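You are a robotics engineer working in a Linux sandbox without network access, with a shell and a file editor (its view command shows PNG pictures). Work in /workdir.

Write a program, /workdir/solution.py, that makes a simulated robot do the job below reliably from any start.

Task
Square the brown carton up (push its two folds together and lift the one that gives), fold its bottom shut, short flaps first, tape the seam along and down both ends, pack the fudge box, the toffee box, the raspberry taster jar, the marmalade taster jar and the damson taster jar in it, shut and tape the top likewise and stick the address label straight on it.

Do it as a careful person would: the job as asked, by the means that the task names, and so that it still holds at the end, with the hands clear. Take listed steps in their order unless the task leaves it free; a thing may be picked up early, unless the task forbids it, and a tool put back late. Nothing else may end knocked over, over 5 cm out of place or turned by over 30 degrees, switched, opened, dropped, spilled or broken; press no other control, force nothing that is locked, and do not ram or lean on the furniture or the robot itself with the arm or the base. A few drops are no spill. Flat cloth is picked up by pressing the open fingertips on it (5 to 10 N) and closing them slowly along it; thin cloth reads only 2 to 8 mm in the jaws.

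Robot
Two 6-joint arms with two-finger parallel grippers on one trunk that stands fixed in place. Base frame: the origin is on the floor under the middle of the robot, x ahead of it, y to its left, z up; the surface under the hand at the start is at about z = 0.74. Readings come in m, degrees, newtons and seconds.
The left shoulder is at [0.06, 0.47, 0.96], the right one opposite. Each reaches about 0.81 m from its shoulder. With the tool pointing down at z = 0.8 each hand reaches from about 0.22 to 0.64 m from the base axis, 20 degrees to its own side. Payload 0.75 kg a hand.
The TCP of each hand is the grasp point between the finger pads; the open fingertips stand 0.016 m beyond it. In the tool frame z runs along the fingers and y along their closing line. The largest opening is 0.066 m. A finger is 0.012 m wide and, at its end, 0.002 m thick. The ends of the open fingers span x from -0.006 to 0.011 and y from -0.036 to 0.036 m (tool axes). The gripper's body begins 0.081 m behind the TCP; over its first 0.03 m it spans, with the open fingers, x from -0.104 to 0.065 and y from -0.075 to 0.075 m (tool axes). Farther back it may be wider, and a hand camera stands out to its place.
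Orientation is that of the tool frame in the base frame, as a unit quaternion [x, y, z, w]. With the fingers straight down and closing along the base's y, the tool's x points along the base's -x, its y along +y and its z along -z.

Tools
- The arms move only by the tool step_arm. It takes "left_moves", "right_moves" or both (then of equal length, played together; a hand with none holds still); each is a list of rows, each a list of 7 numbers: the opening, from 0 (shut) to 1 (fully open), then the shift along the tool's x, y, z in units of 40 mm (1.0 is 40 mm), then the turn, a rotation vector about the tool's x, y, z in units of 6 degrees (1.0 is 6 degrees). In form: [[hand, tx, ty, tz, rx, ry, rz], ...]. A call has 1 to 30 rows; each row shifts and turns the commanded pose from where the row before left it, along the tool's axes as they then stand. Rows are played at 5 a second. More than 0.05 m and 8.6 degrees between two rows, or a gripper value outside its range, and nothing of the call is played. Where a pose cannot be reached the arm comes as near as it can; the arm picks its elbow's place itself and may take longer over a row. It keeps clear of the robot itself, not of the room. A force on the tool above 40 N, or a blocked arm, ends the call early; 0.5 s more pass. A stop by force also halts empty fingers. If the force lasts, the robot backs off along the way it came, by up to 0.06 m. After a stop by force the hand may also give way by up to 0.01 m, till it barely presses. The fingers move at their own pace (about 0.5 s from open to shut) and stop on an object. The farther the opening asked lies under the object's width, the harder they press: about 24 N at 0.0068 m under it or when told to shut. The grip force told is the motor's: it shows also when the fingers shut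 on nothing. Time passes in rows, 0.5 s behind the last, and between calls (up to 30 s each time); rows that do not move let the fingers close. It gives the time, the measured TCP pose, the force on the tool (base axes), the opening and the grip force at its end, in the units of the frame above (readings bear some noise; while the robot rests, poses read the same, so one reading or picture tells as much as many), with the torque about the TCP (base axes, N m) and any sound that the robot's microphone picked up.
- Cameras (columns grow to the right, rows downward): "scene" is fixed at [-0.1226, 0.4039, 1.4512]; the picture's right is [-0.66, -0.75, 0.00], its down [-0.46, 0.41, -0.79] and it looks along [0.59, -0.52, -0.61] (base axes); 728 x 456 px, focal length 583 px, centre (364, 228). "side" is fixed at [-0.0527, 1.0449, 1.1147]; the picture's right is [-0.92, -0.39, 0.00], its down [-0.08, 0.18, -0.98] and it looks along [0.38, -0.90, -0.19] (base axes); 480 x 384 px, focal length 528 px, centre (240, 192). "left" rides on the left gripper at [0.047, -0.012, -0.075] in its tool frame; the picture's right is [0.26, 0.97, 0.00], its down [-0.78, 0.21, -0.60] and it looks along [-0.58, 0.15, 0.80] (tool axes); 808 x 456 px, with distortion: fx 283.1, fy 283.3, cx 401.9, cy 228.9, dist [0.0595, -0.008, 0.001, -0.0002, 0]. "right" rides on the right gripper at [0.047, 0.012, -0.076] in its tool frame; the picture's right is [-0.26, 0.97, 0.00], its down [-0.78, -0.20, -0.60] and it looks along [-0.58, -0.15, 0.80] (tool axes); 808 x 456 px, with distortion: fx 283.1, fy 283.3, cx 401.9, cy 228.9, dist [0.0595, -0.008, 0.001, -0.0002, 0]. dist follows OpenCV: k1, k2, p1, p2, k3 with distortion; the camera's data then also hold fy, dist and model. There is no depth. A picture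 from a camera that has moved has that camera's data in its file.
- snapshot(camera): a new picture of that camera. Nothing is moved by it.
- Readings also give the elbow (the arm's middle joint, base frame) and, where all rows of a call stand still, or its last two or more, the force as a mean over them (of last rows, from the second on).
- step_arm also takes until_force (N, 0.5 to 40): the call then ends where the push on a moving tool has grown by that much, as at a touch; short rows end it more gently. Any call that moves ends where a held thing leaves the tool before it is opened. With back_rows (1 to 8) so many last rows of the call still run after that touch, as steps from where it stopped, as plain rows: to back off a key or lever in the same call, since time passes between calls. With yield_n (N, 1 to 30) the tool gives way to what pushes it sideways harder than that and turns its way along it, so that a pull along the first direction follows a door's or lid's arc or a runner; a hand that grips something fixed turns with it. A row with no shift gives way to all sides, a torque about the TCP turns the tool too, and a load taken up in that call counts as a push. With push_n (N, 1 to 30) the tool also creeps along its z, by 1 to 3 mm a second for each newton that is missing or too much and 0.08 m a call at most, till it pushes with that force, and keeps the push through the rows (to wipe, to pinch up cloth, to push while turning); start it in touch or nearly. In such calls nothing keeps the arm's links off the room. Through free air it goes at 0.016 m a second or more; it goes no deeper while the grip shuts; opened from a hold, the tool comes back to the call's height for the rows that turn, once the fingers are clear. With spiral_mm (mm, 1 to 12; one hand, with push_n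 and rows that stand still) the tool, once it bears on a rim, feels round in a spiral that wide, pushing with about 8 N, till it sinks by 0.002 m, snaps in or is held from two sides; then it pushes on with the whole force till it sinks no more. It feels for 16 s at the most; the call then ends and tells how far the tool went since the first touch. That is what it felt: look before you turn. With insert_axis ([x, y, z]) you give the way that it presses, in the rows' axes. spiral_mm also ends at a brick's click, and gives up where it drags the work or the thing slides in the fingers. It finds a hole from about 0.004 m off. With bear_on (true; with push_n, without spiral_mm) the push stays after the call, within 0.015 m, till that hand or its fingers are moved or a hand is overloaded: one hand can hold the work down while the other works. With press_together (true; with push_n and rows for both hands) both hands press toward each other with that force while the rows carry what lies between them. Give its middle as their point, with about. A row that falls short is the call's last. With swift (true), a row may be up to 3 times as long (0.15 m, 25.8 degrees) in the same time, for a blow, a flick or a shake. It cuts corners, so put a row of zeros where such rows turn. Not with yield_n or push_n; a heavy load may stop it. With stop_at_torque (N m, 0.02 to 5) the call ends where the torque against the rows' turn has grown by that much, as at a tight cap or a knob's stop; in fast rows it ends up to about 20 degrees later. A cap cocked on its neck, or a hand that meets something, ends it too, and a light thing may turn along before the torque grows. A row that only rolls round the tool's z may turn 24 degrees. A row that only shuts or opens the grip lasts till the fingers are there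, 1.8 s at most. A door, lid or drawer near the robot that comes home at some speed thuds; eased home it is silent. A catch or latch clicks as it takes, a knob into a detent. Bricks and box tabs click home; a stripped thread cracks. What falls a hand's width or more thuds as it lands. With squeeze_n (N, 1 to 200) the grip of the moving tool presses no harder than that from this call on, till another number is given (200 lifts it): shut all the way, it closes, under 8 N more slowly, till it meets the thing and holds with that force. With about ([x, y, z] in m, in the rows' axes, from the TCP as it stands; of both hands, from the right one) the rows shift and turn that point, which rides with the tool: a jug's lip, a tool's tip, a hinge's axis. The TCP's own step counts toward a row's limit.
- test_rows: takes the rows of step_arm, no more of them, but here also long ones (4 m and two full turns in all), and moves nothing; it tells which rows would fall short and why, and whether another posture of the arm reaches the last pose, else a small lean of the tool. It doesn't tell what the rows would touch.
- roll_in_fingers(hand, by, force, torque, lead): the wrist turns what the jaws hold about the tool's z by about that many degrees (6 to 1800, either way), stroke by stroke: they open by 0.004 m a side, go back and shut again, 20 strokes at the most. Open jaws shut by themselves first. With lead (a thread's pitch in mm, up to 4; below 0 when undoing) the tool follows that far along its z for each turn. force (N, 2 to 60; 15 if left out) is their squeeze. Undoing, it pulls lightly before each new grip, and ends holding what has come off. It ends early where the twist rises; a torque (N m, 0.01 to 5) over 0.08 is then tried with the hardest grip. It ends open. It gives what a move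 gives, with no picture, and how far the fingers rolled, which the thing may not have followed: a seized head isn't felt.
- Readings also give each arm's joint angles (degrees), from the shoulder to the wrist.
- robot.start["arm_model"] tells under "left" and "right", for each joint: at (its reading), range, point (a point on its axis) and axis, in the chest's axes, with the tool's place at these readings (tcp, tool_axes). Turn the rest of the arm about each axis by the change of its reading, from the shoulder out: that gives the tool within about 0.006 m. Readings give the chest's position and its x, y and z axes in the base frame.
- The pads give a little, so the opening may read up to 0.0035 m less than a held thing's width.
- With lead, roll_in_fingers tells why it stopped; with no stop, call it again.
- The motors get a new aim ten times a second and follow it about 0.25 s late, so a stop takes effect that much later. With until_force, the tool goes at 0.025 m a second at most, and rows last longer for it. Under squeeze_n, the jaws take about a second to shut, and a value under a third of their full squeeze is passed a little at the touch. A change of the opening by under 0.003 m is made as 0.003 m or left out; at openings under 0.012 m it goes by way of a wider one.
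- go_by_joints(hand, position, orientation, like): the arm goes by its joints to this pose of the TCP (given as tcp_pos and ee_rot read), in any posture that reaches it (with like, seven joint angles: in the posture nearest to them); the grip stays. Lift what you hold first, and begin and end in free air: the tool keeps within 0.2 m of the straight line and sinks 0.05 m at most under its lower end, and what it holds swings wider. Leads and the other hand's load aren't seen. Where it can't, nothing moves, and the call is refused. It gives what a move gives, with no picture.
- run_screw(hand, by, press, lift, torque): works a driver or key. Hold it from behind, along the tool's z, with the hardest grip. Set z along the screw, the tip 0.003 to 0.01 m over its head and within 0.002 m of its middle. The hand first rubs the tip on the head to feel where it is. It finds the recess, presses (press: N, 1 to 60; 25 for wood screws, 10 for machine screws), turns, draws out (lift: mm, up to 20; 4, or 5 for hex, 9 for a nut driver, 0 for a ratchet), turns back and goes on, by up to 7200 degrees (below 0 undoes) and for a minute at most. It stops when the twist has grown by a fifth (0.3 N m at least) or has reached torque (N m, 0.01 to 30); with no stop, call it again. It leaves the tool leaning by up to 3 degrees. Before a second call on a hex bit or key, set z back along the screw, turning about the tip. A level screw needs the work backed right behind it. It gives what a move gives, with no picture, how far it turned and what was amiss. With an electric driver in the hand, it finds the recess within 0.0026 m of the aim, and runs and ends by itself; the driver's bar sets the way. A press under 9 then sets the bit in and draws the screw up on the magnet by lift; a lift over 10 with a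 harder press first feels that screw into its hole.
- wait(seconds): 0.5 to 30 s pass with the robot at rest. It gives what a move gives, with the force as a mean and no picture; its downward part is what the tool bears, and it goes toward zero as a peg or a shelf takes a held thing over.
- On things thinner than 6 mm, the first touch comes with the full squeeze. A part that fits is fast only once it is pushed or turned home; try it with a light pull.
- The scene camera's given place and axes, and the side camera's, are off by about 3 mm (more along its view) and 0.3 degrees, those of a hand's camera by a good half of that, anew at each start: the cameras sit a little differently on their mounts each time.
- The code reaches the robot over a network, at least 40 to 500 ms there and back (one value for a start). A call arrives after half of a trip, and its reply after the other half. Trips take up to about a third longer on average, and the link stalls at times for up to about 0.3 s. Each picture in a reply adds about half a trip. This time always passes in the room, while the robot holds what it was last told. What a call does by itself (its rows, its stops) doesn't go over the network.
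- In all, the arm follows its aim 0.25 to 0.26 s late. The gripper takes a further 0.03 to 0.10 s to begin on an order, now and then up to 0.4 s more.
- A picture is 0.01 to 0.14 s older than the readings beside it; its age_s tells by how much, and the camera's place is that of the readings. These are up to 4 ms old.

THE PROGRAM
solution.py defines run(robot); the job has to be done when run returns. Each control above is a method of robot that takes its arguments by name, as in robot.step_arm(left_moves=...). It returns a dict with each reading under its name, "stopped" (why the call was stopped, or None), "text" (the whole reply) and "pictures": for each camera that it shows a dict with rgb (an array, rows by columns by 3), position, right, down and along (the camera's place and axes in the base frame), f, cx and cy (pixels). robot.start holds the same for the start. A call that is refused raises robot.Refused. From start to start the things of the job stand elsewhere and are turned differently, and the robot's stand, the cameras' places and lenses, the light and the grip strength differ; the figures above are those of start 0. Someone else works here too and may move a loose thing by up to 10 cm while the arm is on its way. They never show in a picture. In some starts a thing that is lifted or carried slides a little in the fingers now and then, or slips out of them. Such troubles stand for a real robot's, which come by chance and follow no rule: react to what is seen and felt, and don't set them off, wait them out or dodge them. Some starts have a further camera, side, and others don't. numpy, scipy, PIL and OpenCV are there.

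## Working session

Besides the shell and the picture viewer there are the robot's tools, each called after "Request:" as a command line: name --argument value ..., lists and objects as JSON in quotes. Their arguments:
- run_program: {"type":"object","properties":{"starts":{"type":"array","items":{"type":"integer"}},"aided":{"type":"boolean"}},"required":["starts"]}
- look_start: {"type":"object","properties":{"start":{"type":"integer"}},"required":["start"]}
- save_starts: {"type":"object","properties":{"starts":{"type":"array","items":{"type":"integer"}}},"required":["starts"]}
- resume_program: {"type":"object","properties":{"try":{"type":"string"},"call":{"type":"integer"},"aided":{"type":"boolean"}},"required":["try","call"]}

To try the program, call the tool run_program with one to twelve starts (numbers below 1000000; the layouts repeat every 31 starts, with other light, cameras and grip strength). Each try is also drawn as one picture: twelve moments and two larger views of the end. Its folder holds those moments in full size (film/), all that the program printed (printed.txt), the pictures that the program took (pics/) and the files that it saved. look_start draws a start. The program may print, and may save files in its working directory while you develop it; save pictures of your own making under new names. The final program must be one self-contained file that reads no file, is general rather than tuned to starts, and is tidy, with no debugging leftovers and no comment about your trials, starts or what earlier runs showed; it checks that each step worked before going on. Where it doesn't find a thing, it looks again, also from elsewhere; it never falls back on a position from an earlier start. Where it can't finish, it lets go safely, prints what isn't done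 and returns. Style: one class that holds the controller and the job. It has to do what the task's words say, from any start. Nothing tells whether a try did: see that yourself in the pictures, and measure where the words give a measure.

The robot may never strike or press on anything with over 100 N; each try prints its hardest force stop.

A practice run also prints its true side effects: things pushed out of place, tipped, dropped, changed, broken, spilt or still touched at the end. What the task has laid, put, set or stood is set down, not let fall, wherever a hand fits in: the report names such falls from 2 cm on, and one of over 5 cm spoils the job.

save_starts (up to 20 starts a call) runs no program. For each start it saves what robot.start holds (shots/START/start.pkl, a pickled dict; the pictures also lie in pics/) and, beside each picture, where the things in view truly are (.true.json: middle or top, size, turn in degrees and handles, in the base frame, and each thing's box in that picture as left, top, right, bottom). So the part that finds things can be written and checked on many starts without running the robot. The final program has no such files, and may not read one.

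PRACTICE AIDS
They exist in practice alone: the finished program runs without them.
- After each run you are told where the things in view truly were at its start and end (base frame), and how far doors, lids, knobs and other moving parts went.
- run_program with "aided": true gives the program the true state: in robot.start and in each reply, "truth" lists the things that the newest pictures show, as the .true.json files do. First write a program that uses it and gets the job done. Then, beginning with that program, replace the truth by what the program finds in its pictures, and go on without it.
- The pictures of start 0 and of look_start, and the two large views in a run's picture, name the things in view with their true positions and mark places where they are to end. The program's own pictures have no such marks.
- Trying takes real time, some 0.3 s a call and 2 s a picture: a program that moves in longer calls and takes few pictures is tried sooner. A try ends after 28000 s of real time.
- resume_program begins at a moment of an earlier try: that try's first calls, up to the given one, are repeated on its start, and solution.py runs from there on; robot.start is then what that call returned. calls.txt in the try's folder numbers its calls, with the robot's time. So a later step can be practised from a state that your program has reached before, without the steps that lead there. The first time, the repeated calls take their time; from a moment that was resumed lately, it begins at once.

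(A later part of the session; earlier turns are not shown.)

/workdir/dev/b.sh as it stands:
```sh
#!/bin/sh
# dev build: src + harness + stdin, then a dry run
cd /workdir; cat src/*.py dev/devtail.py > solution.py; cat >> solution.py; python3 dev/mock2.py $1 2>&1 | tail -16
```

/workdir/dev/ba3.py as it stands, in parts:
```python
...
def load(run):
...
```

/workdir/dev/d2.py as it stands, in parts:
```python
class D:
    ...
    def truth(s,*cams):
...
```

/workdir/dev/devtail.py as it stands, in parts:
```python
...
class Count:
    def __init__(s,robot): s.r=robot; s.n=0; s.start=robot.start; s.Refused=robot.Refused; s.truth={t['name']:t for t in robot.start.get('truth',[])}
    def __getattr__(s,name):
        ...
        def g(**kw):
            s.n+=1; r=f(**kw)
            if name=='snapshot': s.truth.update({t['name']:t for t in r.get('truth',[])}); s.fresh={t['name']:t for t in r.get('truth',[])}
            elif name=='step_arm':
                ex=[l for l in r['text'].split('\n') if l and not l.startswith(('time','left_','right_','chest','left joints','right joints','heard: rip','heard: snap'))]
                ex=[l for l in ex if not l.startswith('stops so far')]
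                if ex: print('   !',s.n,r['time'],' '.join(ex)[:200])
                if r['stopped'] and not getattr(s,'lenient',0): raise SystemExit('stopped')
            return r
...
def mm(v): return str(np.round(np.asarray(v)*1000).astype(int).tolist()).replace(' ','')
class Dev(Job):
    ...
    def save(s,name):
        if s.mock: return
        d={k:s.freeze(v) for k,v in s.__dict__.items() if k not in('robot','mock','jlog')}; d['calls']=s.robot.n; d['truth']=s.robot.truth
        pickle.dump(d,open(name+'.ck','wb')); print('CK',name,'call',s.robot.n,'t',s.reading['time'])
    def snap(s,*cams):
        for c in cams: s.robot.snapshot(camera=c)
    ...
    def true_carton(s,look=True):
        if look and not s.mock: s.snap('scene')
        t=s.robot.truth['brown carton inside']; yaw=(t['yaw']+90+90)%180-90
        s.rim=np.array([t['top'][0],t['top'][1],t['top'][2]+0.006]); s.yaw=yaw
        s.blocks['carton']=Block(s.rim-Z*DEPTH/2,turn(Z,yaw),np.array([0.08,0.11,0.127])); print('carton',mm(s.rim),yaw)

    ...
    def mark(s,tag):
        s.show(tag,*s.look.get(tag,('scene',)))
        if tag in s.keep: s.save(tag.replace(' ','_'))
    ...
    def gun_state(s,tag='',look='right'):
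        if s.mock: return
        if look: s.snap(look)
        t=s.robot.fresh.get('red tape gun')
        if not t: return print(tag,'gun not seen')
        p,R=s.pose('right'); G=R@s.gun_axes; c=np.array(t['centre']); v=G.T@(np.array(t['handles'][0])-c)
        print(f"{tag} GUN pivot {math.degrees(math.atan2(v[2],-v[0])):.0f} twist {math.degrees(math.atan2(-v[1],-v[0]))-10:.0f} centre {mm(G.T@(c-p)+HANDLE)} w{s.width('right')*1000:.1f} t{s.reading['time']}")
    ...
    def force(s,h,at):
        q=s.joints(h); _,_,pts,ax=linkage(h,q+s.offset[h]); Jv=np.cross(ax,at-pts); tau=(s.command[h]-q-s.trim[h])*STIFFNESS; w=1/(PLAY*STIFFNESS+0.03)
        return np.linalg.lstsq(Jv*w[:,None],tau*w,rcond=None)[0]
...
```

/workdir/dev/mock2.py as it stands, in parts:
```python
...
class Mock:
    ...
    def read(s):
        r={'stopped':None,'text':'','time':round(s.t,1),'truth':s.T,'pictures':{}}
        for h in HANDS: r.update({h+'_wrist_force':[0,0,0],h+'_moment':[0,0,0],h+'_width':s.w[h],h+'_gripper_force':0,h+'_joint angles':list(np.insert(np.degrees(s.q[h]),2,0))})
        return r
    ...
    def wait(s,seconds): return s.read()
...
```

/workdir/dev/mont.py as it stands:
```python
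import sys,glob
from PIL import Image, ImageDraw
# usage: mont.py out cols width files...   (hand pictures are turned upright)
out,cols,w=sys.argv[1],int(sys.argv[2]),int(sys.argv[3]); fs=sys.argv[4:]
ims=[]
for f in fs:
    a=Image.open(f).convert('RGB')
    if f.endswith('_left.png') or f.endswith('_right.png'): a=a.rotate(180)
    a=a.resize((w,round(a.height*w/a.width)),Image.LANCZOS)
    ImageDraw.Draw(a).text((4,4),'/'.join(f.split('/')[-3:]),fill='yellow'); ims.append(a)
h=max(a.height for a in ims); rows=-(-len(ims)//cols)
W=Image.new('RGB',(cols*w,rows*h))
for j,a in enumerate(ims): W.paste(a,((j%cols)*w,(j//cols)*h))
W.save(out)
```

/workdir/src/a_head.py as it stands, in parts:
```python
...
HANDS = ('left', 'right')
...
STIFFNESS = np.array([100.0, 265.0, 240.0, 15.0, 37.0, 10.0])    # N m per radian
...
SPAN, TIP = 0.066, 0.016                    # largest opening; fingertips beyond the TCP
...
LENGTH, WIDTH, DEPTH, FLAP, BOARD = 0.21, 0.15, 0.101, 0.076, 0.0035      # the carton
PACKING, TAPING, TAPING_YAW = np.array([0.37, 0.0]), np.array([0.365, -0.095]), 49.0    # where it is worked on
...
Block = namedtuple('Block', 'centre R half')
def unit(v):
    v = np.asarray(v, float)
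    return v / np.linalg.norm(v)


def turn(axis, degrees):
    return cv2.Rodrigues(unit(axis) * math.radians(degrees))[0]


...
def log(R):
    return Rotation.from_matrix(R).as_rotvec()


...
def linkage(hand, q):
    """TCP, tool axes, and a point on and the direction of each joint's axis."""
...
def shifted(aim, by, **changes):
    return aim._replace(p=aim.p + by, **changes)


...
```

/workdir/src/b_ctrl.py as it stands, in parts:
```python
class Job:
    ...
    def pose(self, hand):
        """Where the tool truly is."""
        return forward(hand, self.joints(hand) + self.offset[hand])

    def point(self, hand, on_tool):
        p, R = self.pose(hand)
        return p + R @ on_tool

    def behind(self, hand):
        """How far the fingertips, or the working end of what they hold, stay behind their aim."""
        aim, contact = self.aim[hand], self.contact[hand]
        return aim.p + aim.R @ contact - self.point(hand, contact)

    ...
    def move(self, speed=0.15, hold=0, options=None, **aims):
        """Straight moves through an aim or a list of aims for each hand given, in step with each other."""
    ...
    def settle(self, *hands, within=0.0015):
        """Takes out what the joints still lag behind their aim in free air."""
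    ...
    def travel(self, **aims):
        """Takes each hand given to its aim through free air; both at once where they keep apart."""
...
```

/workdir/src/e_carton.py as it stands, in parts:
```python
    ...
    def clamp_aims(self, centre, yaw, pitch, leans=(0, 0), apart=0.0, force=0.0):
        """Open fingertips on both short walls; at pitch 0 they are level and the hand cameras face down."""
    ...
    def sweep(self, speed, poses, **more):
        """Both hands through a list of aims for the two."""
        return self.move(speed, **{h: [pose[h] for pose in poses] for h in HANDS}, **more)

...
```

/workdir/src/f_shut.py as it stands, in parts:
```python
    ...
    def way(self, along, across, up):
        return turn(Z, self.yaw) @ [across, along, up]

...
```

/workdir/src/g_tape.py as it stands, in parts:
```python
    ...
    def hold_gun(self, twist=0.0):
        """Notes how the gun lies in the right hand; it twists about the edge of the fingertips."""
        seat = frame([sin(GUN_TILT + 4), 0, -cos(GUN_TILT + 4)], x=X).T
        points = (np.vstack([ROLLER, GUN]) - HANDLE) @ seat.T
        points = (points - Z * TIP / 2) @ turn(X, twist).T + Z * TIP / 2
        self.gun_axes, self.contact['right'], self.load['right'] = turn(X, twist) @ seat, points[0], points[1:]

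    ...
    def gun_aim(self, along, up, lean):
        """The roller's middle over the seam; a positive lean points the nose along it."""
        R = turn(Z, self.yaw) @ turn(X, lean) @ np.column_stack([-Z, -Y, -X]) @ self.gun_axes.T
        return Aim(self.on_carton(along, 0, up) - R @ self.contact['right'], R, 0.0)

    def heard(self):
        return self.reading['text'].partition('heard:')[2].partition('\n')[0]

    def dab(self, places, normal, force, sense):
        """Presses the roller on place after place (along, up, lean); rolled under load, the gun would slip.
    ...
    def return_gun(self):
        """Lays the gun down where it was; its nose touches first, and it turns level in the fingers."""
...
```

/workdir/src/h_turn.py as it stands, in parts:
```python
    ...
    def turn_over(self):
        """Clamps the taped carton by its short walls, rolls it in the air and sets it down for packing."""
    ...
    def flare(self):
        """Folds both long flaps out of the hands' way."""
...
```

View /workdir/runs/048_start0/film.png

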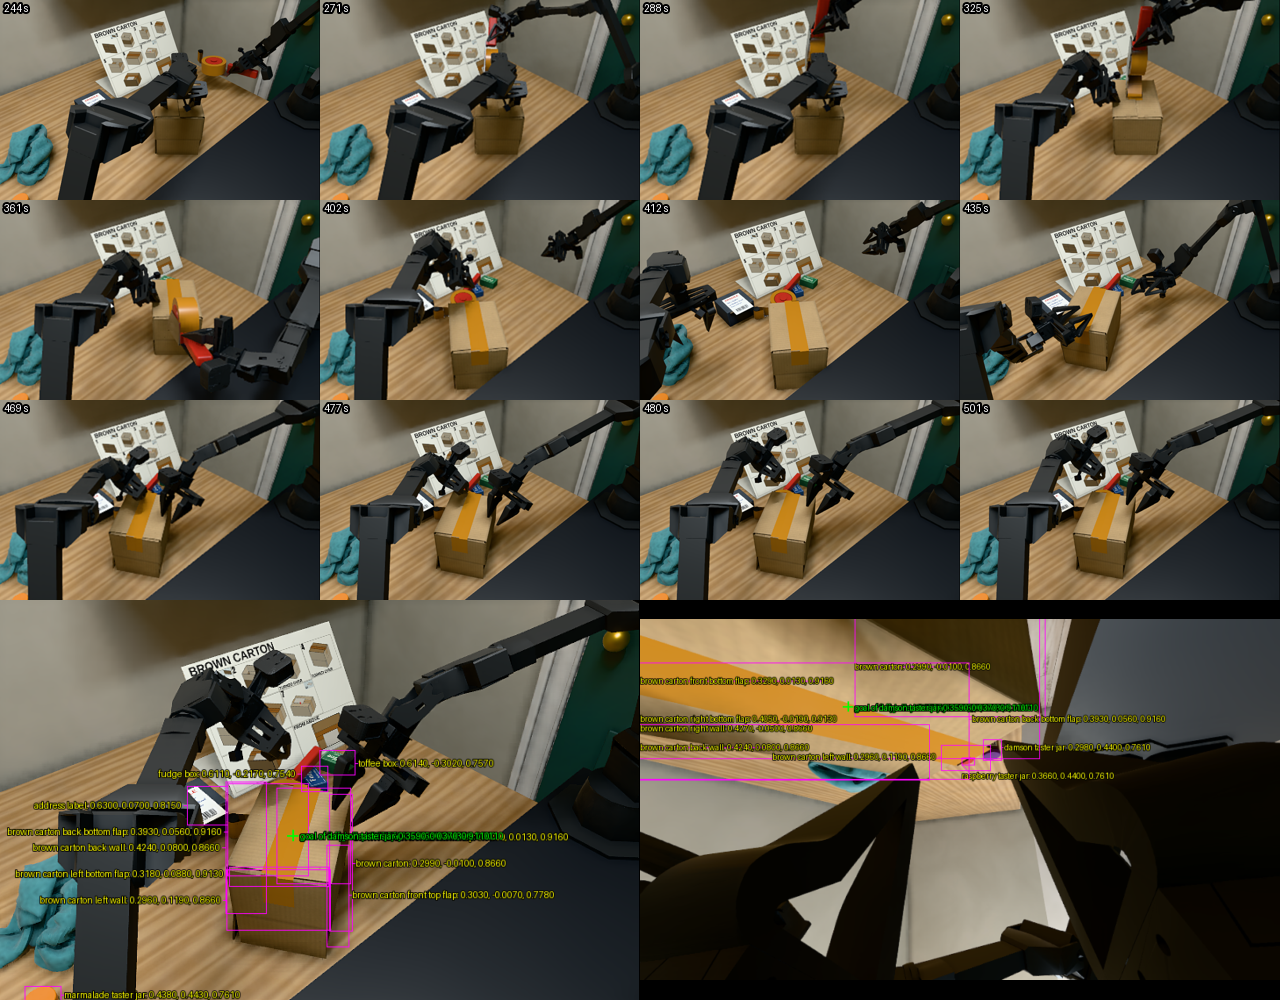

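```bash
cd /workdir; ls runs/048_start0/film runs/047_start0/film | tr '\n' ' '; echo; diff <(head -231 runs/047_start0/calls.txt) <(head -231 runs/048_start0/calls.txt) | head -20; sed -n 214,231p runs/047_start0/calls.txt | tr '\n' ';'; ls runs/048_start0/pics | tr '\n' ' '; cat runs/048_start0/printed.txt | head -0; python3 dev/mont.py pics/a.png 2 480 $(ls runs/047_start0/film/*.png | sed -n '10,11p') runs/048_start0/pics/000_scene.png runs/047_start0/pics/274_scene.png
```

```text
runs/047_start0/film: 00_244s.png 01_256s.png 02_260s.png 03_267s.png 04_285s.png 05_317s.png 06_335s.png 07_367s.png 08_373s.png 09_380s.png 10_401s.png 11_419s.png  runs/048_start0/film: 00_244s.png 01_271s.png 02_288s.png 03_325s.png 04_361s.png 05_402s.png 06_412s.png 07_435s.png 08_469s.png 09_477s.png 10_480s.png 11_501s.png 
193,231c193,231
< 193 347.4 s step_arm
< 194 349.7 s step_arm
< 195 351.0 s step_arm
< 196 353.2 s step_arm
< 197 354.5 s step_arm
< 198 355.4 s step_arm
< 199 361.4 s step_arm
< 200 362.5 s step_arm
< 201 363.6 s step_arm
< 202 364.7 s step_arm
< 203 366.6 s step_arm
< 204 366.8 s snapshot
< 205 367.9 s step_arm
< 206 369.8 s step_arm
< 207 370.0 s snapshot
< 208 371.2 s step_arm
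< 209 373.1 s step_arm
< 210 373.3 s snapshot
< 211 374.5 s step_arm
214 377.7 s step_arm;215 379.6 s step_arm;216 379.8 s snapshot;217 381.0 s step_arm;218 381.9 s step_arm;219 386.7 s step_arm;220 388.9 s step_arm;221 395.7 s step_arm;222 400.6 s step_arm;223 401.9 s step_arm;224 403.0 s step_arm;225 404.1 s step_arm;226 405.2 s step_arm;227 407.4 s step_arm;228 408.9 s step_arm;229 410.9 s step_arm;230 413.6 s step_arm;231 413.8 s snapshot;278_scene.json 278_scene.png 283_scene.json 283_scene.png 286_scene.json 286_scene.png 290_scene.json 290_scene.png 301_scene.json 301_scene.png 303_scene.json 303_scene.png 306_scene.json 306_scene.png 308_scene.json 308_scene.png Traceback (most recent call last):
  File "/workdir/dev/mont.py", line 7, in <module>
    a=Image.open(f).convert('RGB')
      ~~~~~~~~~~^^^
    fp = builtins.open(filename, "rb")
FileNotFoundError: [Errno 2] No such file or directory: 'runs/048_start0/pics/000_scene.png'
```

View /workdir/pics/a.png

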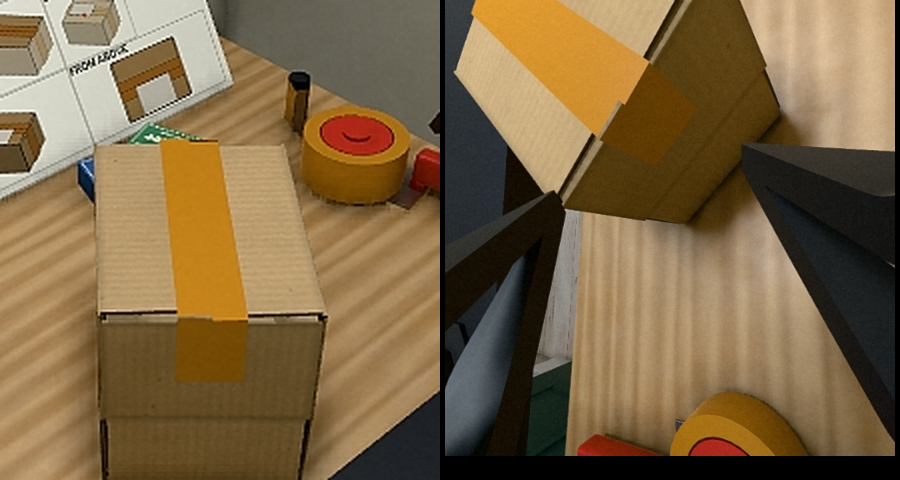

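```bash
cd /workdir; sed -n 190,231p runs/048_start0/calls.txt | awk '{printf "%s:%s ",$1,$2}'; echo;  sed -n 190,231p runs/047_start0/calls.txt | awk '{printf "%s:%s ",$1,$2}'; python3 dev/mont.py pics/a.png 2 520 runs/047_start0/film/08_373s.png runs/047_start0/film/10_401s.png runs/048_start0/film/04_361s.png runs/048_start0/film/05_402s.png
```

```text
190:342.4 191:343.7 192:346.0 193:347.3 194:349.6 195:350.9 196:353.1 197:354.4 198:355.3 199:361.2 200:362.3 201:363.4 202:364.5 203:366.4 204:366.6 205:367.7 206:369.6 207:369.8 208:371.0 209:372.9 210:373.1 211:374.3 212:376.1 213:376.3 214:377.5 215:379.4 216:379.6 217:380.8 218:381.7 219:386.4 220:388.4 221:394.5 222:399.5 223:400.8 224:401.8 225:403.0 226:404.1 227:406.4 228:407.9 229:409.6 230:412.3 231:412.4 
190:342.4 191:343.7 192:346.0 193:347.4 194:349.7 195:351.0 196:353.2 197:354.5 198:355.4 199:361.4 200:362.5 201:363.6 202:364.7 203:366.6 204:366.8 205:367.9 206:369.8 207:370.0 208:371.2 209:373.1 210:373.3 211:374.5 212:376.3 213:376.5 214:377.7 215:379.6 216:379.8 217:381.0 218:381.9 219:386.7 220:388.9 221:395.7 222:400.6 223:401.9 224:403.0 225:404.1 226:405.2 227:407.4 228:408.9 229:410.9 230:413.6 231:413.8 
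```

View /workdir/pics/a.png

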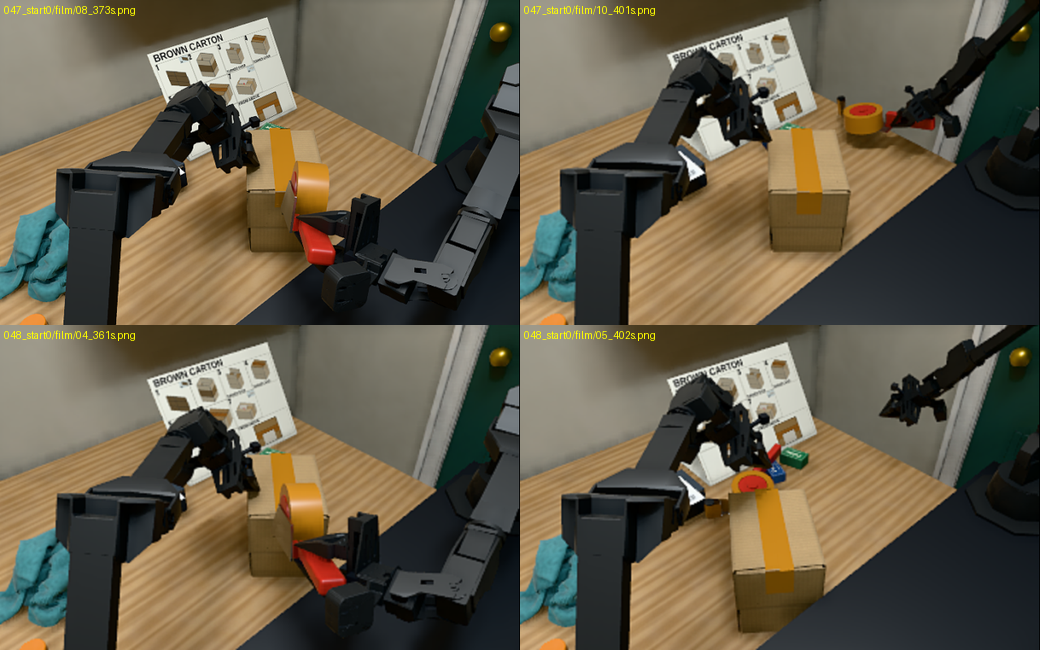

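```bash
cd /workdir; sed -i "s/if r\['stopped'\] and not getattr(s,'lenient',0): raise SystemExit('stopped')/if (r['stopped'] or 'commanded pose is now' in r['text']) and not s.lenient: raise SystemExit('stopped')/; s/def __init__(s,robot): s.r=robot; s.n=0;/def __init__(s,robot): s.lenient=0; s.r=robot; s.n=0;/" dev/devtail.py; cat > /tmp/x.py <<'E'
def run(robot):
    j=Dev(robot,ck='047_start0/top'); j.keep=('upright','flared','gun back'); j.look={'astride':(),'aloft':(),'down':(),'gun down':()}; j.note=lambda p:print(j.heard(),end=';')
    self=j; end, along = LENGTH / 2 + 0.014, self.way(1, 0, 0)
    self.move(0.05, right=[self.gun_aim(*place) for place in ((0.11, 0.02, -25), (end + 0.01, 0.014, -48), (end + 0.008, -0.004, -68))])
    self.settle('right')
    self.dab([(end, up, -69 - up * 150) for up in np.linspace(-0.004, -0.048, 5)], -along, 6, -1)
    self.move(0.08, right=[self.gun_aim(*place) for place in ((end + 0.02, -0.02, -50), (end + 0.035, 0.04, -15), (0.1, 0.08, 0))])
    self.hold_gun()
    left = self.aim['left']._replace(push=(0, 0, 0))
    self.move(left=[left, shifted(left, self.way(0, 0.02, 0.06))]); j.gun_state('up','scene')
    j.return_gun(); j.mark('gun back'); del j.note
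    j.true_carton(False); j.rim[2]=0.917; j.turn_over(); print(j.robot.truth['brown carton inside'])
    j.blocks['carton']=Block(j.rim-Z*0.013,np.eye(3),np.array([0.08,0.11,0.09])); j.flare(); j.robot.wait(seconds=20); j.mark('later')
E
sed -i "s/j.return_gun(); j.mark('gun back'); del j.note/j.return_gun(); del j.note; j.mark('gun back')/" /tmp/x.py; cat /tmp/x.py | dev/b.sh 0
```

```text
mock ok 162 s
```

Request:
resume_program --try "047_start0" --call 198 --aided true

```text
start 0: the program crashed; ended at 448 s after 43 calls; force stops 1, the hardest at 41 N; side effects: jam carton back bottom is still touched; picture: runs/049_start0/film.png
truly, at the start (base frame, m): brown carton middle [0.42, -0.065, 0.742], turned -90.0 degrees; fudge box middle [0.609, -0.219, 0.754], turned -16.0 degrees; brown carton inside top [0.375, -0.065, 0.818], turned -90.0 degrees; toffee box middle [0.613, -0.3, 0.757], turned 19.0 degrees; raspberry taster jar middle [0.332, 0.106, 0.761], turned 81.0 degrees; marmalade taster jar middle [0.483, 0.091, 0.761], turned -70.0 degrees; damson taster jar middle [0.345, 0.172, 0.761], turned -23.0 degrees; address label middle [0.63, 0.07, 0.815], turned -90.0 degrees; brown carton back bottom flap middle [0.331, -0.215, 0.751], turned to 0.0 degrees (shut 90.0, open 0.0); brown carton back wall middle [0.42, -0.215, 0.751], turned to 178.0 degrees (shut 90.0, open 0.0); brown carton left bottom flap middle [0.335, -0.035, 0.748], turned to 0.0 degrees (shut 90.0, open 0.0); brown carton back top flap middle [0.509, -0.215, 0.751], turned to 0.0 degrees (shut 90.0, open 0.0); brown carton front bottom flap middle [0.331, -0.065, 0.742], turned to 0.0 degrees (shut 90.0, open 0.0); brown carton left wall middle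 [0.42, -0.035, 0.748], turned to 2.0 degrees (shut 90.0, open 0.0); brown carton front top flap middle [0.509, -0.065, 0.742], turned to 0.0 degrees (shut 90.0, open 0.0); brown carton left top flap middle [0.505, -0.035, 0.748], turned to 0.0 degrees (shut 90.0, open 0.0)
truly, at the end (base frame, m): brown carton middle [0.192, -0.028, 0.862], turned -84.0 degrees; fudge box middle [0.609, -0.219, 0.754], turned -16.0 degrees; brown carton inside top [0.267, -0.02, 0.909], turned -84.0 degrees; toffee box middle [0.613, -0.3, 0.757], turned 19.0 degrees; raspberry taster jar middle [0.366, 0.44, 0.761], turned 137.0 degrees; marmalade taster jar middle [0.438, 0.443, 0.761], turned -34.0 degrees; damson taster jar middle [0.298, 0.44, 0.761], turned 16.0 degrees; address label middle [0.63, 0.07, 0.815], turned -90.0 degrees; brown carton right bottom flap middle [0.276, -0.09, 0.911], turned to 90.0 degrees (shut 90.0, open 0.0); brown carton left wall middle [0.257, 0.084, 0.864], turned to 88.4 degrees (shut 90.0, open 0.0); brown carton back bottom flap middle [0.306, -0.02, 0.916], turned to 90.3 degrees (shut 90.0, open 0.0); brown carton back wall middle [0.345, -0.016, 0.866], turned to 91.6 degrees (shut 90.0, open 0.0); brown carton right wall middle [0.28, -0.128, 0.864], turned to 88.4 degrees (shut 90.0, open 0.0); brown carton left bottom flap middle [0.259, 0.046, 0.911], turned to 90.0 degrees (shut 90.0, open 0.0); brown carton left top flap middle [0.26, 0.085, 0.779], turned to 0.0 degrees (shut 90.0, open 0.0); brown carton back top flap middle [0.347, -0.016, 0.778], turned to 1.7 degrees (shut 90.0, open 0.0)
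truly, parts that move: brown carton back bottom flap turns from 90 (shut) to 0 (open) degrees: 0 at the start, 0 to 90.3 on the way, 90.3 at the end; brown carton back wall turns from 90 (shut) to 0 (open) degrees: 178 at the start, 91.6 to 178 on the way, 91.6 at the end; brown carton left bottom flap turns from 90 (shut) to 0 (open) degrees: 0 at the start, 0 to 90 on the way, 90 at the end; brown carton back top flap turns from 90 (shut) to 0 (open) degrees: 0 at the start, 0 to 4.1 on the way, 1.7 at the end; brown carton front bottom flap turns from 90 (shut) to 0 (open) degrees: 0 at the start, 0 to 90.3 on the way, 90.2 at the end; brown carton left wall turns from 90 (shut) to 0 (open) degrees: 2 at the start, 2 to 88.4 on the way, 88.4 at the end; brown carton front top flap turns from 90 (shut) to 0 (open) degrees: 0 at the start, 0 to 0 on the way, 0 at the end; brown carton left top flap turns from 90 (shut) to 0 (open) degrees: 0 at the start, 0 to 0 on the way, 0 at the end
 snap, rip;;;;;;up GUN pivot 2 twist -5 centre [1,-2,1] w22.9 t390.1
gun down l[387,-16,986] b[-2,-2,-3] F[4,-4,-1] r[579,-478,760] b[-2,1,-4] F[-5,2,6] w21.8
gun back l[388,-16,986] b[-3,-3,-3] F[3,-3,-2] r[394,-474,835] b[-2,0,-6] F[2,-1,-5] w52.9 | bb=90 fb=90 lb=90 w=87.8 rb=90 w=87.8 c[312,-150,866] y-40 t90 g[434,-450,769] y11 t0
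CK gun_back call 228 t 412.3
carton [361,-91,917] 50.0
clamped l[275,-25,872] b[0,6,-3] F[-10,13,3] r[447,-162,876] b[0,-1,-8] F[21,-2,-5] | bb=90 fb=90 lb=90 w=87.8 rb=90 w=87.8 c[311,-148,866] y-39 t90
aloft l[359,88,941] b[11,24,-14] F[-8,6,-2] r[359,-92,940] b[11,-20,-13] F[10,7,-2]
rolled l[363,97,936] b[7,17,-13] F[2,0,-6] r[363,-100,937] b[7,-14,-14] F[3,0,-7] | bb=90 fb=90 lb=90 w=88.4 rb=90 rt=-1.5 w=88.4 c[186,-29,862] y-84 t88
   ! 241 447.6 stopped in row 6 (right hand): the force on the tool passed its limit at 41 N (the readings are from after the stop); the commanded pose is now the measured one
stopped
```

```bash
cd /workdir; ls runs/049_start0/film runs/049_start0/pics | tr '\n' ' '; sed -n 228,242p runs/049_start0/calls.txt | awk '{printf "%s:%s ",$1,$2}'; python3 - <<'E'
from PIL import Image,ImageDraw
import glob
fs=sorted(glob.glob('/workdir/runs/049_start0/film/*.png'))[-5:]; fs.insert(0,sorted(glob.glob('/workdir/runs/049_start0/pics/*scene.png'))[-2])
m=Image.new('RGB',(1080,600))
for i,f in enumerate(fs):
    a=Image.open(f).convert('RGB').resize((728,456)).crop((200,80,600,413)).resize((360,300)); ImageDraw.Draw(a).text((3,3),f[-14:],fill='yellow'); m.paste(a,(i%3*360,i//3*300))
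m.save('/workdir/pics/a.png')
E
```

```text
runs/049_start0/film: 00_244s.png 01_258s.png 02_288s.png 03_307s.png 04_325s.png 05_342s.png 06_381s.png 07_390s.png 08_412s.png 09_412s.png 10_446s.png 11_448s.png  runs/049_start0/pics: 264_scene.json 264_scene.png 275_scene.json 275_scene.png 283_scene.json 283_scene.png 287_scene.json 287_scene.png 228:412.5 229:419.6 230:424.5 231:425.8 232:426.9 233:428.0 234:429.1 235:431.1 236:431.3 237:435.4 238:442.1 239:445.5 240:445.7 241:447.6 
```

View /workdir/pics/a.png

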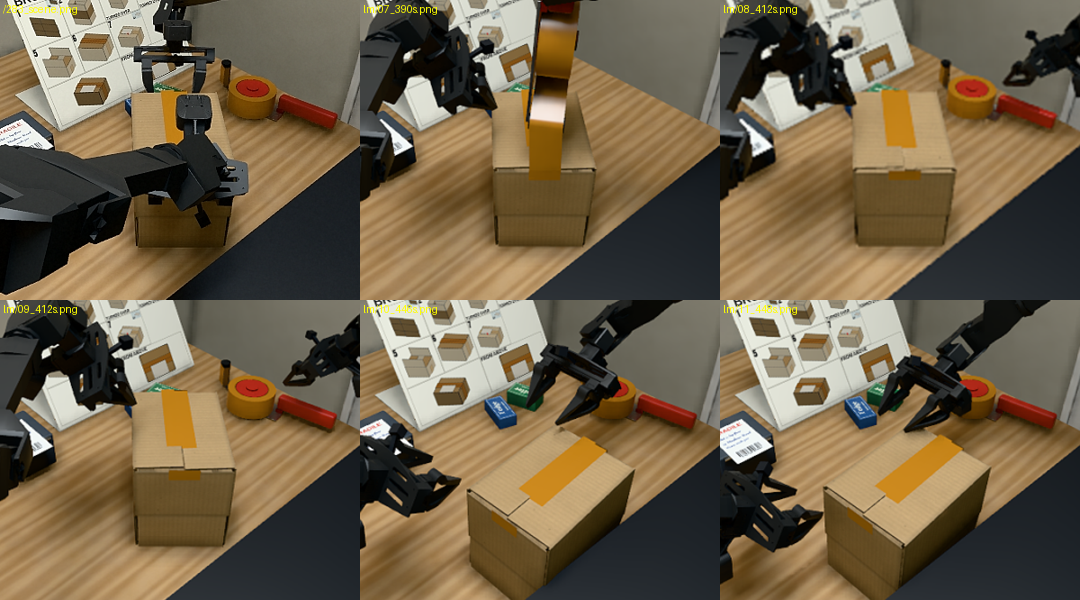

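```bash
cd /workdir; cat > /tmp/x.py <<'E'
def run(robot):
    j=Dev(robot,ck='049_start0/gun_back'); self=j; j.true_carton(); j.rim[2]=0.917
    def rep(tag,c,yaw):
        j.snap('scene'); t=j.robot.truth['brown carton inside']; w=j.robot.truth['brown carton']; Q=turn(Z,yaw)
        print(tag,'carton',mm(Q.T@(np.array(t['top'])-c-Z*0.045)),'dyaw',round(t['yaw']+90-yaw),'tilt',w['tilt'],*[f"{h[0]} e{mm(-Q.T@j.behind(h))} rot{np.round(np.degrees(Q.T@log(j.pose(h)[1]@j.aim[h].R.T))).astype(int)} F{np.round(Q.T@j.force(h,j.point(h,Z*TIP)),1)}" for h in HANDS])
    wall, yaw, steep = self.rim - Z * DEPTH / 2, self.yaw, (58, 56); aloft=np.r_[PACKING, 0.925]
    self.travel(**self.clamp_aims(wall + Z * 0.03, yaw, 0, steep, 0.04))
    self.move(0.08, **self.clamp_aims(wall, yaw, 0, steep, 0.012))
    self.settle(*HANDS)
    self.sweep(0.04, [self.clamp_aims(wall, yaw, 0, steep), self.clamp_aims(wall, yaw, 0, steep, force=10)], hold=1); rep('clamp',wall,yaw)
    for t in np.linspace(0, 1, 6):
        c=wall + Z * 0.03 + (aloft - wall - Z * 0.03) * t
        self.sweep(0.08, [self.clamp_aims(c, yaw * (1 - t), 0, steep, force=10)]); rep(f'{t:.1f}',c,yaw*(1-t))
E
cat /tmp/x.py | dev/b.sh 0
```

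```text
mock ok 26 s
```

Request:
resume_program --try "049_start0" --call 228 --aided true

```text
start 0: the program ran to its end; ended at 440 s after 20 calls; force stops 0; side effects: none; picture: runs/050_start0/film.png
truly, at the start (base frame, m): brown carton middle [0.42, -0.065, 0.742], turned -90.0 degrees; fudge box middle [0.609, -0.219, 0.754], turned -16.0 degrees; brown carton inside top [0.375, -0.065, 0.818], turned -90.0 degrees; toffee box middle [0.613, -0.3, 0.757], turned 19.0 degrees; raspberry taster jar middle [0.332, 0.106, 0.761], turned 81.0 degrees; marmalade taster jar middle [0.483, 0.091, 0.761], turned -70.0 degrees; damson taster jar middle [0.345, 0.172, 0.761], turned -23.0 degrees; address label middle [0.63, 0.07, 0.815], turned -90.0 degrees; brown carton back bottom flap middle [0.331, -0.215, 0.751], turned to 0.0 degrees (shut 90.0, open 0.0); brown carton back wall middle [0.42, -0.215, 0.751], turned to 178.0 degrees (shut 90.0, open 0.0); brown carton left bottom flap middle [0.335, -0.035, 0.748], turned to 0.0 degrees (shut 90.0, open 0.0); brown carton back top flap middle [0.509, -0.215, 0.751], turned to 0.0 degrees (shut 90.0, open 0.0); brown carton front bottom flap middle [0.331, -0.065, 0.742], turned to 0.0 degrees (shut 90.0, open 0.0); brown carton left wall middle [0.42, -0.035, 0.748], turned to 2.0 degrees (shut 90.0, open 0.0); brown carton front top flap middle [0.509, -0.065, 0.742], turned to 0.0 degrees (shut 90.0, open 0.0); brown carton left top flap middle [0.505, -0.035, 0.748], turned to 0.0 degrees (shut 90.0, open 0.0)
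truly, at the end (base frame, m): brown carton middle [0.264, -0.095, 0.866], turned -60.0 degrees; fudge box middle [0.609, -0.219, 0.754], turned -16.0 degrees; brown carton inside top [0.33, -0.057, 0.911], turned -60.0 degrees; toffee box middle [0.613, -0.3, 0.757], turned 19.0 degrees; raspberry taster jar middle [0.366, 0.44, 0.761], turned 137.0 degrees; marmalade taster jar middle [0.438, 0.443, 0.761], turned -34.0 degrees; damson taster jar middle [0.298, 0.44, 0.761], turned 16.0 degrees; address label middle [0.63, 0.07, 0.815], turned -90.0 degrees; brown carton right bottom flap middle [0.367, -0.118, 0.913], turned to 90.0 degrees (shut 90.0, open 0.0); brown carton back bottom flap middle [0.367, -0.043, 0.917], turned to 90.3 degrees (shut 90.0, open 0.0); brown carton front bottom flap middle [0.297, -0.076, 0.917], turned to 90.2 degrees (shut 90.0, open 0.0); brown carton right wall middle [0.385, -0.152, 0.866], turned to 87.8 degrees (shut 90.0, open 0.0); brown carton back wall middle [0.4, -0.024, 0.866], turned to 92.2 degrees (shut 90.0, open 0.0); brown carton left bottom flap middle [0.297, 0.0, 0.913], turned to 90.0 degrees (shut 90.0, open 0.0); brown carton left wall middle [0.279, 0.034, 0.866], turned to 87.8 degrees (shut 90.0, open 0.0); brown carton back top flap middle [0.4, -0.024, 0.778], turned to 0.7 degrees (shut 90.0, open 0.0)
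truly, parts that move: brown carton back bottom flap turns from 90 (shut) to 0 (open) degrees: 0 at the start, 0 to 90.3 on the way, 90.3 at the end; brown carton back wall turns from 90 (shut) to 0 (open) degrees: 178 at the start, 92.2 to 178 on the way, 92.2 at the end; brown carton left bottom flap turns from 90 (shut) to 0 (open) degrees: 0 at the start, 0 to 90 on the way, 90 at the end; brown carton back top flap turns from 90 (shut) to 0 (open) degrees: 0 at the start, 0 to 4.1 on the way, 0.7 at the end; brown carton front bottom flap turns from 90 (shut) to 0 (open) degrees: 0 at the start, 0 to 90.3 on the way, 90.2 at the end; brown carton left wall turns from 90 (shut) to 0 (open) degrees: 2 at the start, 2 to 87.8 on the way, 87.8 at the end; brown carton front top flap turns from 90 (shut) to 0 (open) degrees: 0 at the start, 0 to 1.4 on the way, 1 at the end; brown carton left top flap turns from 90 (shut) to 0 (open) degrees: 0 at the start, 0 to 0 on the way, -0 at the end
carton [361,-91,917] 50.0
clamp carton [1,2,-1] dyaw 1 tilt 90 l e[-5,-4,3] rot[-1 -1 -2] F[  0.1 -13.2 -11.9] r e[4,0,8] rot[ 4 -2 -2] F[ -1.1  15.4 -13. ]
0.0 carton [2,3,-31] dyaw 1 tilt 90 l e[-6,-4,1] rot[-2 -1 -2] F[  1.7 -10.2 -10.4] r e[3,1,9] rot[ 4 -2 -2] F[ -0.9  15.3 -13.3]
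0.2 carton [-28,1,-36] dyaw 1 tilt 90 l e[-5,-7,4] rot[-2 -1 -2] F[ 1.4 -6.5 -6.4] r e[3,2,12] rot[ 5 -2 -2] F[  0.9  15.4 -15.3]
0.4 carton [-33,7,-42] dyaw 3 tilt 90 l e[1,-13,13] rot[-4  0  0] F[-0.1  3.   3.1] r e[3,20,15] rot[ 6  0 -2] F[ 0.4  9.3 -9.7]
0.6 carton [-41,-7,-48] dyaw 10 tilt 90 l e[-1,-14,11] rot[-4  0  1] F[-1.3  7.   5. ] r e[-9,35,14] rot[6 1 0] F[ 0.5  1.1 -0.8]
0.8 carton [-44,-32,-53] dyaw 20 tilt 90 l e[-4,-19,13] rot[-4  1  1] F[-1.6  2.7 -0.9] r e[-11,29,13] rot[5 2 0] F[ 0.4  1.1 -0.8]
1.0 carton [-40,-57,-59] dyaw 30 tilt 90 l e[-8,-25,13] rot[-5  1  1] F[-1.8  2.  -0.6] r e[-11,20,12] rot[ 4  1 -1] F[-0.5 -0.1 -0.1]
```

```bash
cd /workdir; cat > /tmp/x.py <<'E'
def run(robot):
    j=Dev(robot,ck='049_start0/gun_back'); self=j
    def rep(tag,c,yaw):
        j.snap('scene'); t=j.robot.truth['brown carton inside']; w=j.robot.truth['brown carton']; Q=turn(Z,yaw)
        print(tag,'carton',mm(Q.T@(np.array(t['top'])-c-Z*0.045)),'dyaw',round(t['yaw']+90-yaw),'tilt',w['tilt'],*[f"{h[0]} e{mm(-Q.T@j.behind(h))} rot{np.round(np.degrees(Q.T@log(j.pose(h)[1]@j.aim[h].R.T))).astype(int)} F{mm(Q.T@j.force(h,j.point(h,Z*TIP))/1000)}" for h in HANDS])
    for k,(L,dz) in enumerate(((58,0),(48,0),(36,0),(58,0.025))):
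        j.true_carton(); j.rim[2]=0.917
        wall, yaw, steep = self.rim - Z * DEPTH / 2+Z*dz, self.yaw, (L, L)
        if k==0: self.travel(**self.clamp_aims(wall + Z * 0.03, yaw, 0, steep, 0.04))
        self.move(0.08, **self.clamp_aims(wall, yaw, 0, steep, 0.015))
        self.settle(*HANDS)
        self.move(0.04, **self.clamp_aims(wall, yaw, 0, steep)); rep(f'L{L} touch',wall+-Z*dz,yaw)
        self.move(0.04, hold=1, **self.clamp_aims(wall, yaw, 0, steep,force=10)); rep('  clamp',wall-Z*dz,yaw)
        if k==0: j.snap('side','left','right')
        self.move(0.04, hold=1, **self.clamp_aims(wall+Z*0.015, yaw, 0, steep,force=10)); rep('  lift',wall-Z*dz+Z*0.015,yaw)
        self.sweep(0.04, [self.clamp_aims(wall, yaw, 0, steep,force=10),self.clamp_aims(wall, yaw, 0, steep),self.clamp_aims(wall, yaw, 0, steep,0.02)])
E
cat /tmp/x.py | dev/b.sh 0
```

```text
mock ok 56 s
```

Request:
resume_program --try "049_start0" --call 228 --aided true

```text
start 0: the program ran to its end; ended at 473 s after 52 calls; force stops 0; side effects: jam carton front bottom is still touched; picture: runs/051_start0/film.png
truly, at the start (base frame, m): brown carton middle [0.42, -0.065, 0.742], turned -90.0 degrees; fudge box middle [0.609, -0.219, 0.754], turned -16.0 degrees; brown carton inside top [0.375, -0.065, 0.818], turned -90.0 degrees; toffee box middle [0.613, -0.3, 0.757], turned 19.0 degrees; raspberry taster jar middle [0.332, 0.106, 0.761], turned 81.0 degrees; marmalade taster jar middle [0.483, 0.091, 0.761], turned -70.0 degrees; damson taster jar middle [0.345, 0.172, 0.761], turned -23.0 degrees; address label middle [0.63, 0.07, 0.815], turned -90.0 degrees; brown carton back bottom flap middle [0.331, -0.215, 0.751], turned to 0.0 degrees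 (shut 90.0, open 0.0); brown carton back wall middle [0.42, -0.215, 0.751], turned to 178.0 degrees (shut 90.0, open 0.0); brown carton left bottom flap middle [0.335, -0.035, 0.748], turned to 0.0 degrees (shut 90.0, open 0.0); brown carton back top flap middle [0.509, -0.215, 0.751], turned to 0.0 degrees (shut 90.0, open 0.0); brown carton front bottom flap middle [0.331, -0.065, 0.742], turned to 0.0 degrees (shut 90.0, open 0.0); brown carton left wall middle [0.42, -0.035, 0.748], turned to 2.0 degrees (shut 90.0, open 0.0); brown carton front top flap middle [0.509, -0.065, 0.742], turned to 0.0 degrees (shut 90.0, open 0.0); brown carton left top flap middle [0.505, -0.035, 0.748], turned to 0.0 degrees (shut 90.0, open 0.0)
truly, at the end (base frame, m): brown carton middle [0.343, -0.168, 0.887], turned -32.0 degrees; fudge box middle [0.609, -0.219, 0.754], turned -16.0 degrees; brown carton inside top [0.392, -0.108, 0.931], turned -32.0 degrees; toffee box middle [0.613, -0.3, 0.757], turned 19.0 degrees; raspberry taster jar middle [0.366, 0.44, 0.761], turned 137.0 degrees; marmalade taster jar middle [0.438, 0.443, 0.761], turned -34.0 degrees; damson taster jar middle [0.298, 0.44, 0.761], turned 16.0 degrees; address label middle [0.63, 0.07, 0.815], turned -90.0 degrees; brown carton right bottom flap middle [0.452, -0.144, 0.916], turned to 89.9 degrees (shut 90.0, open 0.0); brown carton right wall middle [0.474, -0.159, 0.862], turned to 87.7 degrees (shut 90.0, open 0.0); brown carton left wall middle [0.298, -0.049, 0.912], turned to 87.7 degrees (shut 90.0, open 0.0); brown carton left top flap middle [0.281, -0.038, 0.829], turned to 0.0 degrees (shut 90.0, open 0.0); brown carton back bottom flap middle [0.419, -0.079, 0.936], turned to 90.2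 degrees (shut 90.0, open 0.0); brown carton front bottom flap middle [0.373, -0.142, 0.936], turned to 90.2 degrees (shut 90.0, open 0.0); brown carton left bottom flap middle [0.338, -0.076, 0.948], turned to 89.9 degrees (shut 90.0, open 0.0); brown carton back wall middle [0.429, -0.04, 0.887], turned to 92.3 degrees (shut 90.0, open 0.0)
truly, parts that move: brown carton back bottom flap turns from 90 (shut) to 0 (open) degrees: 0 at the start, 0 to 90.3 on the way, 90.2 at the end; brown carton back wall turns from 90 (shut) to 0 (open) degrees: 178 at the start, 92.2 to 178 on the way, 92.3 at the end; brown carton left bottom flap turns from 90 (shut) to 0 (open) degrees: 0 at the start, 0 to 90 on the way, 89.9 at the end; brown carton back top flap turns from 90 (shut) to 0 (open) degrees: 0 at the start, 0 to 1.6 on the way, 1.6 at the end; brown carton front bottom flap turns from 90 (shut) to 0 (open) degrees: 0 at the start, 0 to 90.2 on the way, 90.2 at the end; brown carton left wall turns from 90 (shut) to 0 (open) degrees: 2 at the start, 2 to 87.8 on the way, 87.7 at the end; brown carton front top flap turns from 90 (shut) to 0 (open) degrees: 0 at the start, 0 to 1.3 on the way, 1.3 at the end; brown carton left top flap turns from 90 (shut) to 0 (open) degrees: 0 at the start, 0 to 0 on the way, 0 at the end
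carton [361,-91,917] 50.0
L58 touch carton [0,3,-1] dyaw 1 tilt 90 l e[1,0,0] rot[0 0 0] F[0,-2,-4] r e[-2,0,1] rot[0 0 0] F[0,1,-1]
  clamp carton [0,4,-1] dyaw 1 tilt 90 l e[-5,-2,3] rot[-1 -2 -3] F[-1,-16,-16] r e[2,3,12] rot[ 4 -2 -2] F[1,15,-16]
  lift carton [0,4,-15] dyaw 1 tilt 90 l e[-5,-2,-1] rot[-1 -2 -2] F[1,-11,-12] r e[3,2,12] rot[ 5 -2 -2] F[1,15,-16]
carton [360,-88,917] 52.0
L48 touch carton [0,0,-1] dyaw 0 tilt 90 l e[0,-1,0] rot[0 0 0] F[-1,-2,-3] r e[-1,0,-3] rot[0 0 0] F[0,1,-1]
  clamp carton [0,0,-1] dyaw 0 tilt 90 l e[-6,-3,2] rot[-1 -1 -2] F[1,-12,-10] r e[2,2,6] rot[ 4 -2 -2] F[-1,14,-10]
  lift carton [0,3,-16] dyaw 1 tilt 90 l e[-2,-3,1] rot[-1 -2 -2] F[0,-12,-11] r e[2,1,9] rot[ 4 -1 -1] F[0,15,-11]
carton [358,-86,917] 53.0
L36 touch carton [1,5,-1] dyaw 3 tilt 90 l e[0,-1,1] rot[ 0 -1  0] F[-1,-4,-6] r e[-1,2,-5] rot[0 1 0] F[0,0,0]
  clamp carton [2,4,-1] dyaw 2 tilt 90 l e[-4,-2,3] rot[-1 -1 -1] F[1,-12,-7] r e[1,2,4] rot[ 3 -1 -1] F[0,12,-6]
  lift carton [1,3,-16] dyaw 2 tilt 90 l e[-3,-2,3] rot[-1 -2 -1] F[0,-12,-7] r e[2,2,6] rot[ 3 -1 -1] F[0,13,-6]
carton [356,-82,917] 56.0
L58 touch carton [1,2,-1] dyaw 0 tilt 90 l e[0,-1,0] rot[0 0 0] F[0,0,0] r e[-1,-2,0] rot[0 0 0] F[2,1,-1]
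  clamp carton [1,3,-1] dyaw 1 tilt 90 l e[-5,-3,3] rot[-2 -1 -2] F[1,-12,-11] r e[1,2,8] rot[ 4 -1 -2] F[1,14,-14]
  lift carton [1,3,-16] dyaw 1 tilt 90 l e[-1,-7,2] rot[-2 -1 -2] F[2,-8,-9] r e[3,10,15] rot[ 5 -1 -1] F[1,12,-13]
```

```bash
cd /workdir; python3 - <<'E'
from PIL import Image
import glob
d='/workdir/runs/051_start0/pics/'
s=Image.open(glob.glob(d+'*side.png')[0]).convert('RGB'); print(s.size)
m=Image.new('RGB',(1200,456)); m.paste(s.crop((150,130,350,330)).resize((456,456),Image.LANCZOS),(0,0)); m.paste(Image.open(glob.glob(d+'*right.png')[0]).rotate(180).crop((40,0,780,456)),(460,0)); m=m.point(lambda v:255*(v/255)**0.7); m.save('/workdir/pics/a.png')
E
```

```text
(480, 384)
```

View /workdir/pics/a.png

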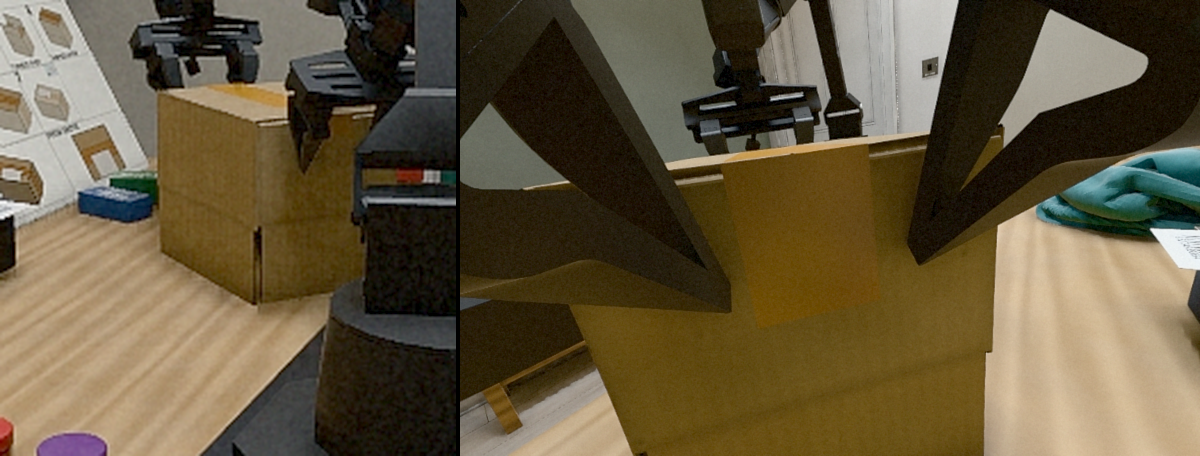

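```bash
cd /workdir; cat > /tmp/t.py <<'E'
exec(open('/workdir/dev/geo.py').read())
import pickle
L=pickle.load(open('/workdir/runs/049_start0/jlog.pkl','rb'))
for k in (2,3):
  for h in HANDS:
    cmd,q,off,lag,push,F=L[k][h]; p,R,pts,ax=linkage(h,q+off); tip=p+R@(Z*TIP); Jv=np.cross(ax,tip-pts)
    print(k,h,'q',np.degrees(q).round(),'cmd-q',np.degrees(cmd-q).round(2),'ff',np.degrees(Jv@push/STIFFNESS).round(2),'lag',lag,'F',F,'\n    Jn',Jv@unit(push),'Jz',Jv[:,2])
E
python3 /tmp/t.py; grep -n "clamp\|up \|turned" runs/023_start0/printed.txt | cut -c1-200
```

```text
2 left q [ 73.  25.  97. -33.  35.  50.] cmd-q [-2.05  0.17 -0.89 -0.1  -0.67 -0.26] ff [-1.38 -0.16 -0.67 -3.22 -1.51 -0.  ] lag [-1.  1. -1.  1.  1. -1.] F [-10.1, 13.1, 3.3] 
    Jn [-0.241 -0.074 -0.28  -0.084 -0.098 -0.   ] Jz [ 0.    -0.536 -0.356 -0.056 -0.066  0.   ]
2 right q [  26.   42.   67.   31.   86. -121.] cmd-q [ 4.35 -1.18  0.28  2.14  0.51  0.88] ff [ 2.78  0.08  0.28  5.44  1.46 -0.  ] lag [ 1. -1.  1.  1. -1.  1.] F [21.3, -1.7, -4.8] 
    Jn [ 0.485  0.036  0.116  0.142  0.094 -0.   ] Jz [ 0.    -0.479 -0.234  0.116  0.063  0.   ]
3 left q [ 40.  12. 103.  39.  49. -76.] cmd-q [-0.05  0.88 -0.8  -0.16  0.49 -0.04] ff [ 1.71 -0.03 -0.46  4.63 -0.79  0.  ] lag [-1.  1. -1.  1.  1. -1.] F [-7.5, 5.6, -1.9] 
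    Jn [ 0.299 -0.012 -0.192  0.121 -0.051  0.   ] Jz [ 0.    -0.474 -0.352  0.092 -0.035  0.   ]
3 right q [ 41.  12. 105.  38.  44. -74.] cmd-q [ 0.11 -1.05  0.48  0.19 -0.42 -0.25] ff [ 1.71 -0.03 -0.46  4.56 -0.68 -0.  ] lag [ 1. -1.  1. -1. -1.  1.] F [10.5, 7.3, -2.4] 
    Jn [ 0.299 -0.013 -0.191  0.119 -0.044 -0.   ] Jz [ 0.    -0.471 -0.352  0.093 -0.032 -0.   ]
4:clamp l[383,98,823] b[-5,1,1] F[-5,12,4] r[383,-117,822] b[-5,-1,2] F[-2,-11,5] | w=90 w=90 c[378,-7,742] y-90 t0
5:up l[373,106,918] b[0,2,2] F[7,3,-9] r[375,-109,917] b[-2,0,3] F[8,-5,-9] | w=90 w=90 c[368,1,836] y-89 t0
6:turned l[370,107,916] b[0,1,1] F[4,5,0] r[370,-108,914] b[0,-1,3] F[4,-6,-1] | w=90 w=90 c[289,1,918] y-89 t89
```

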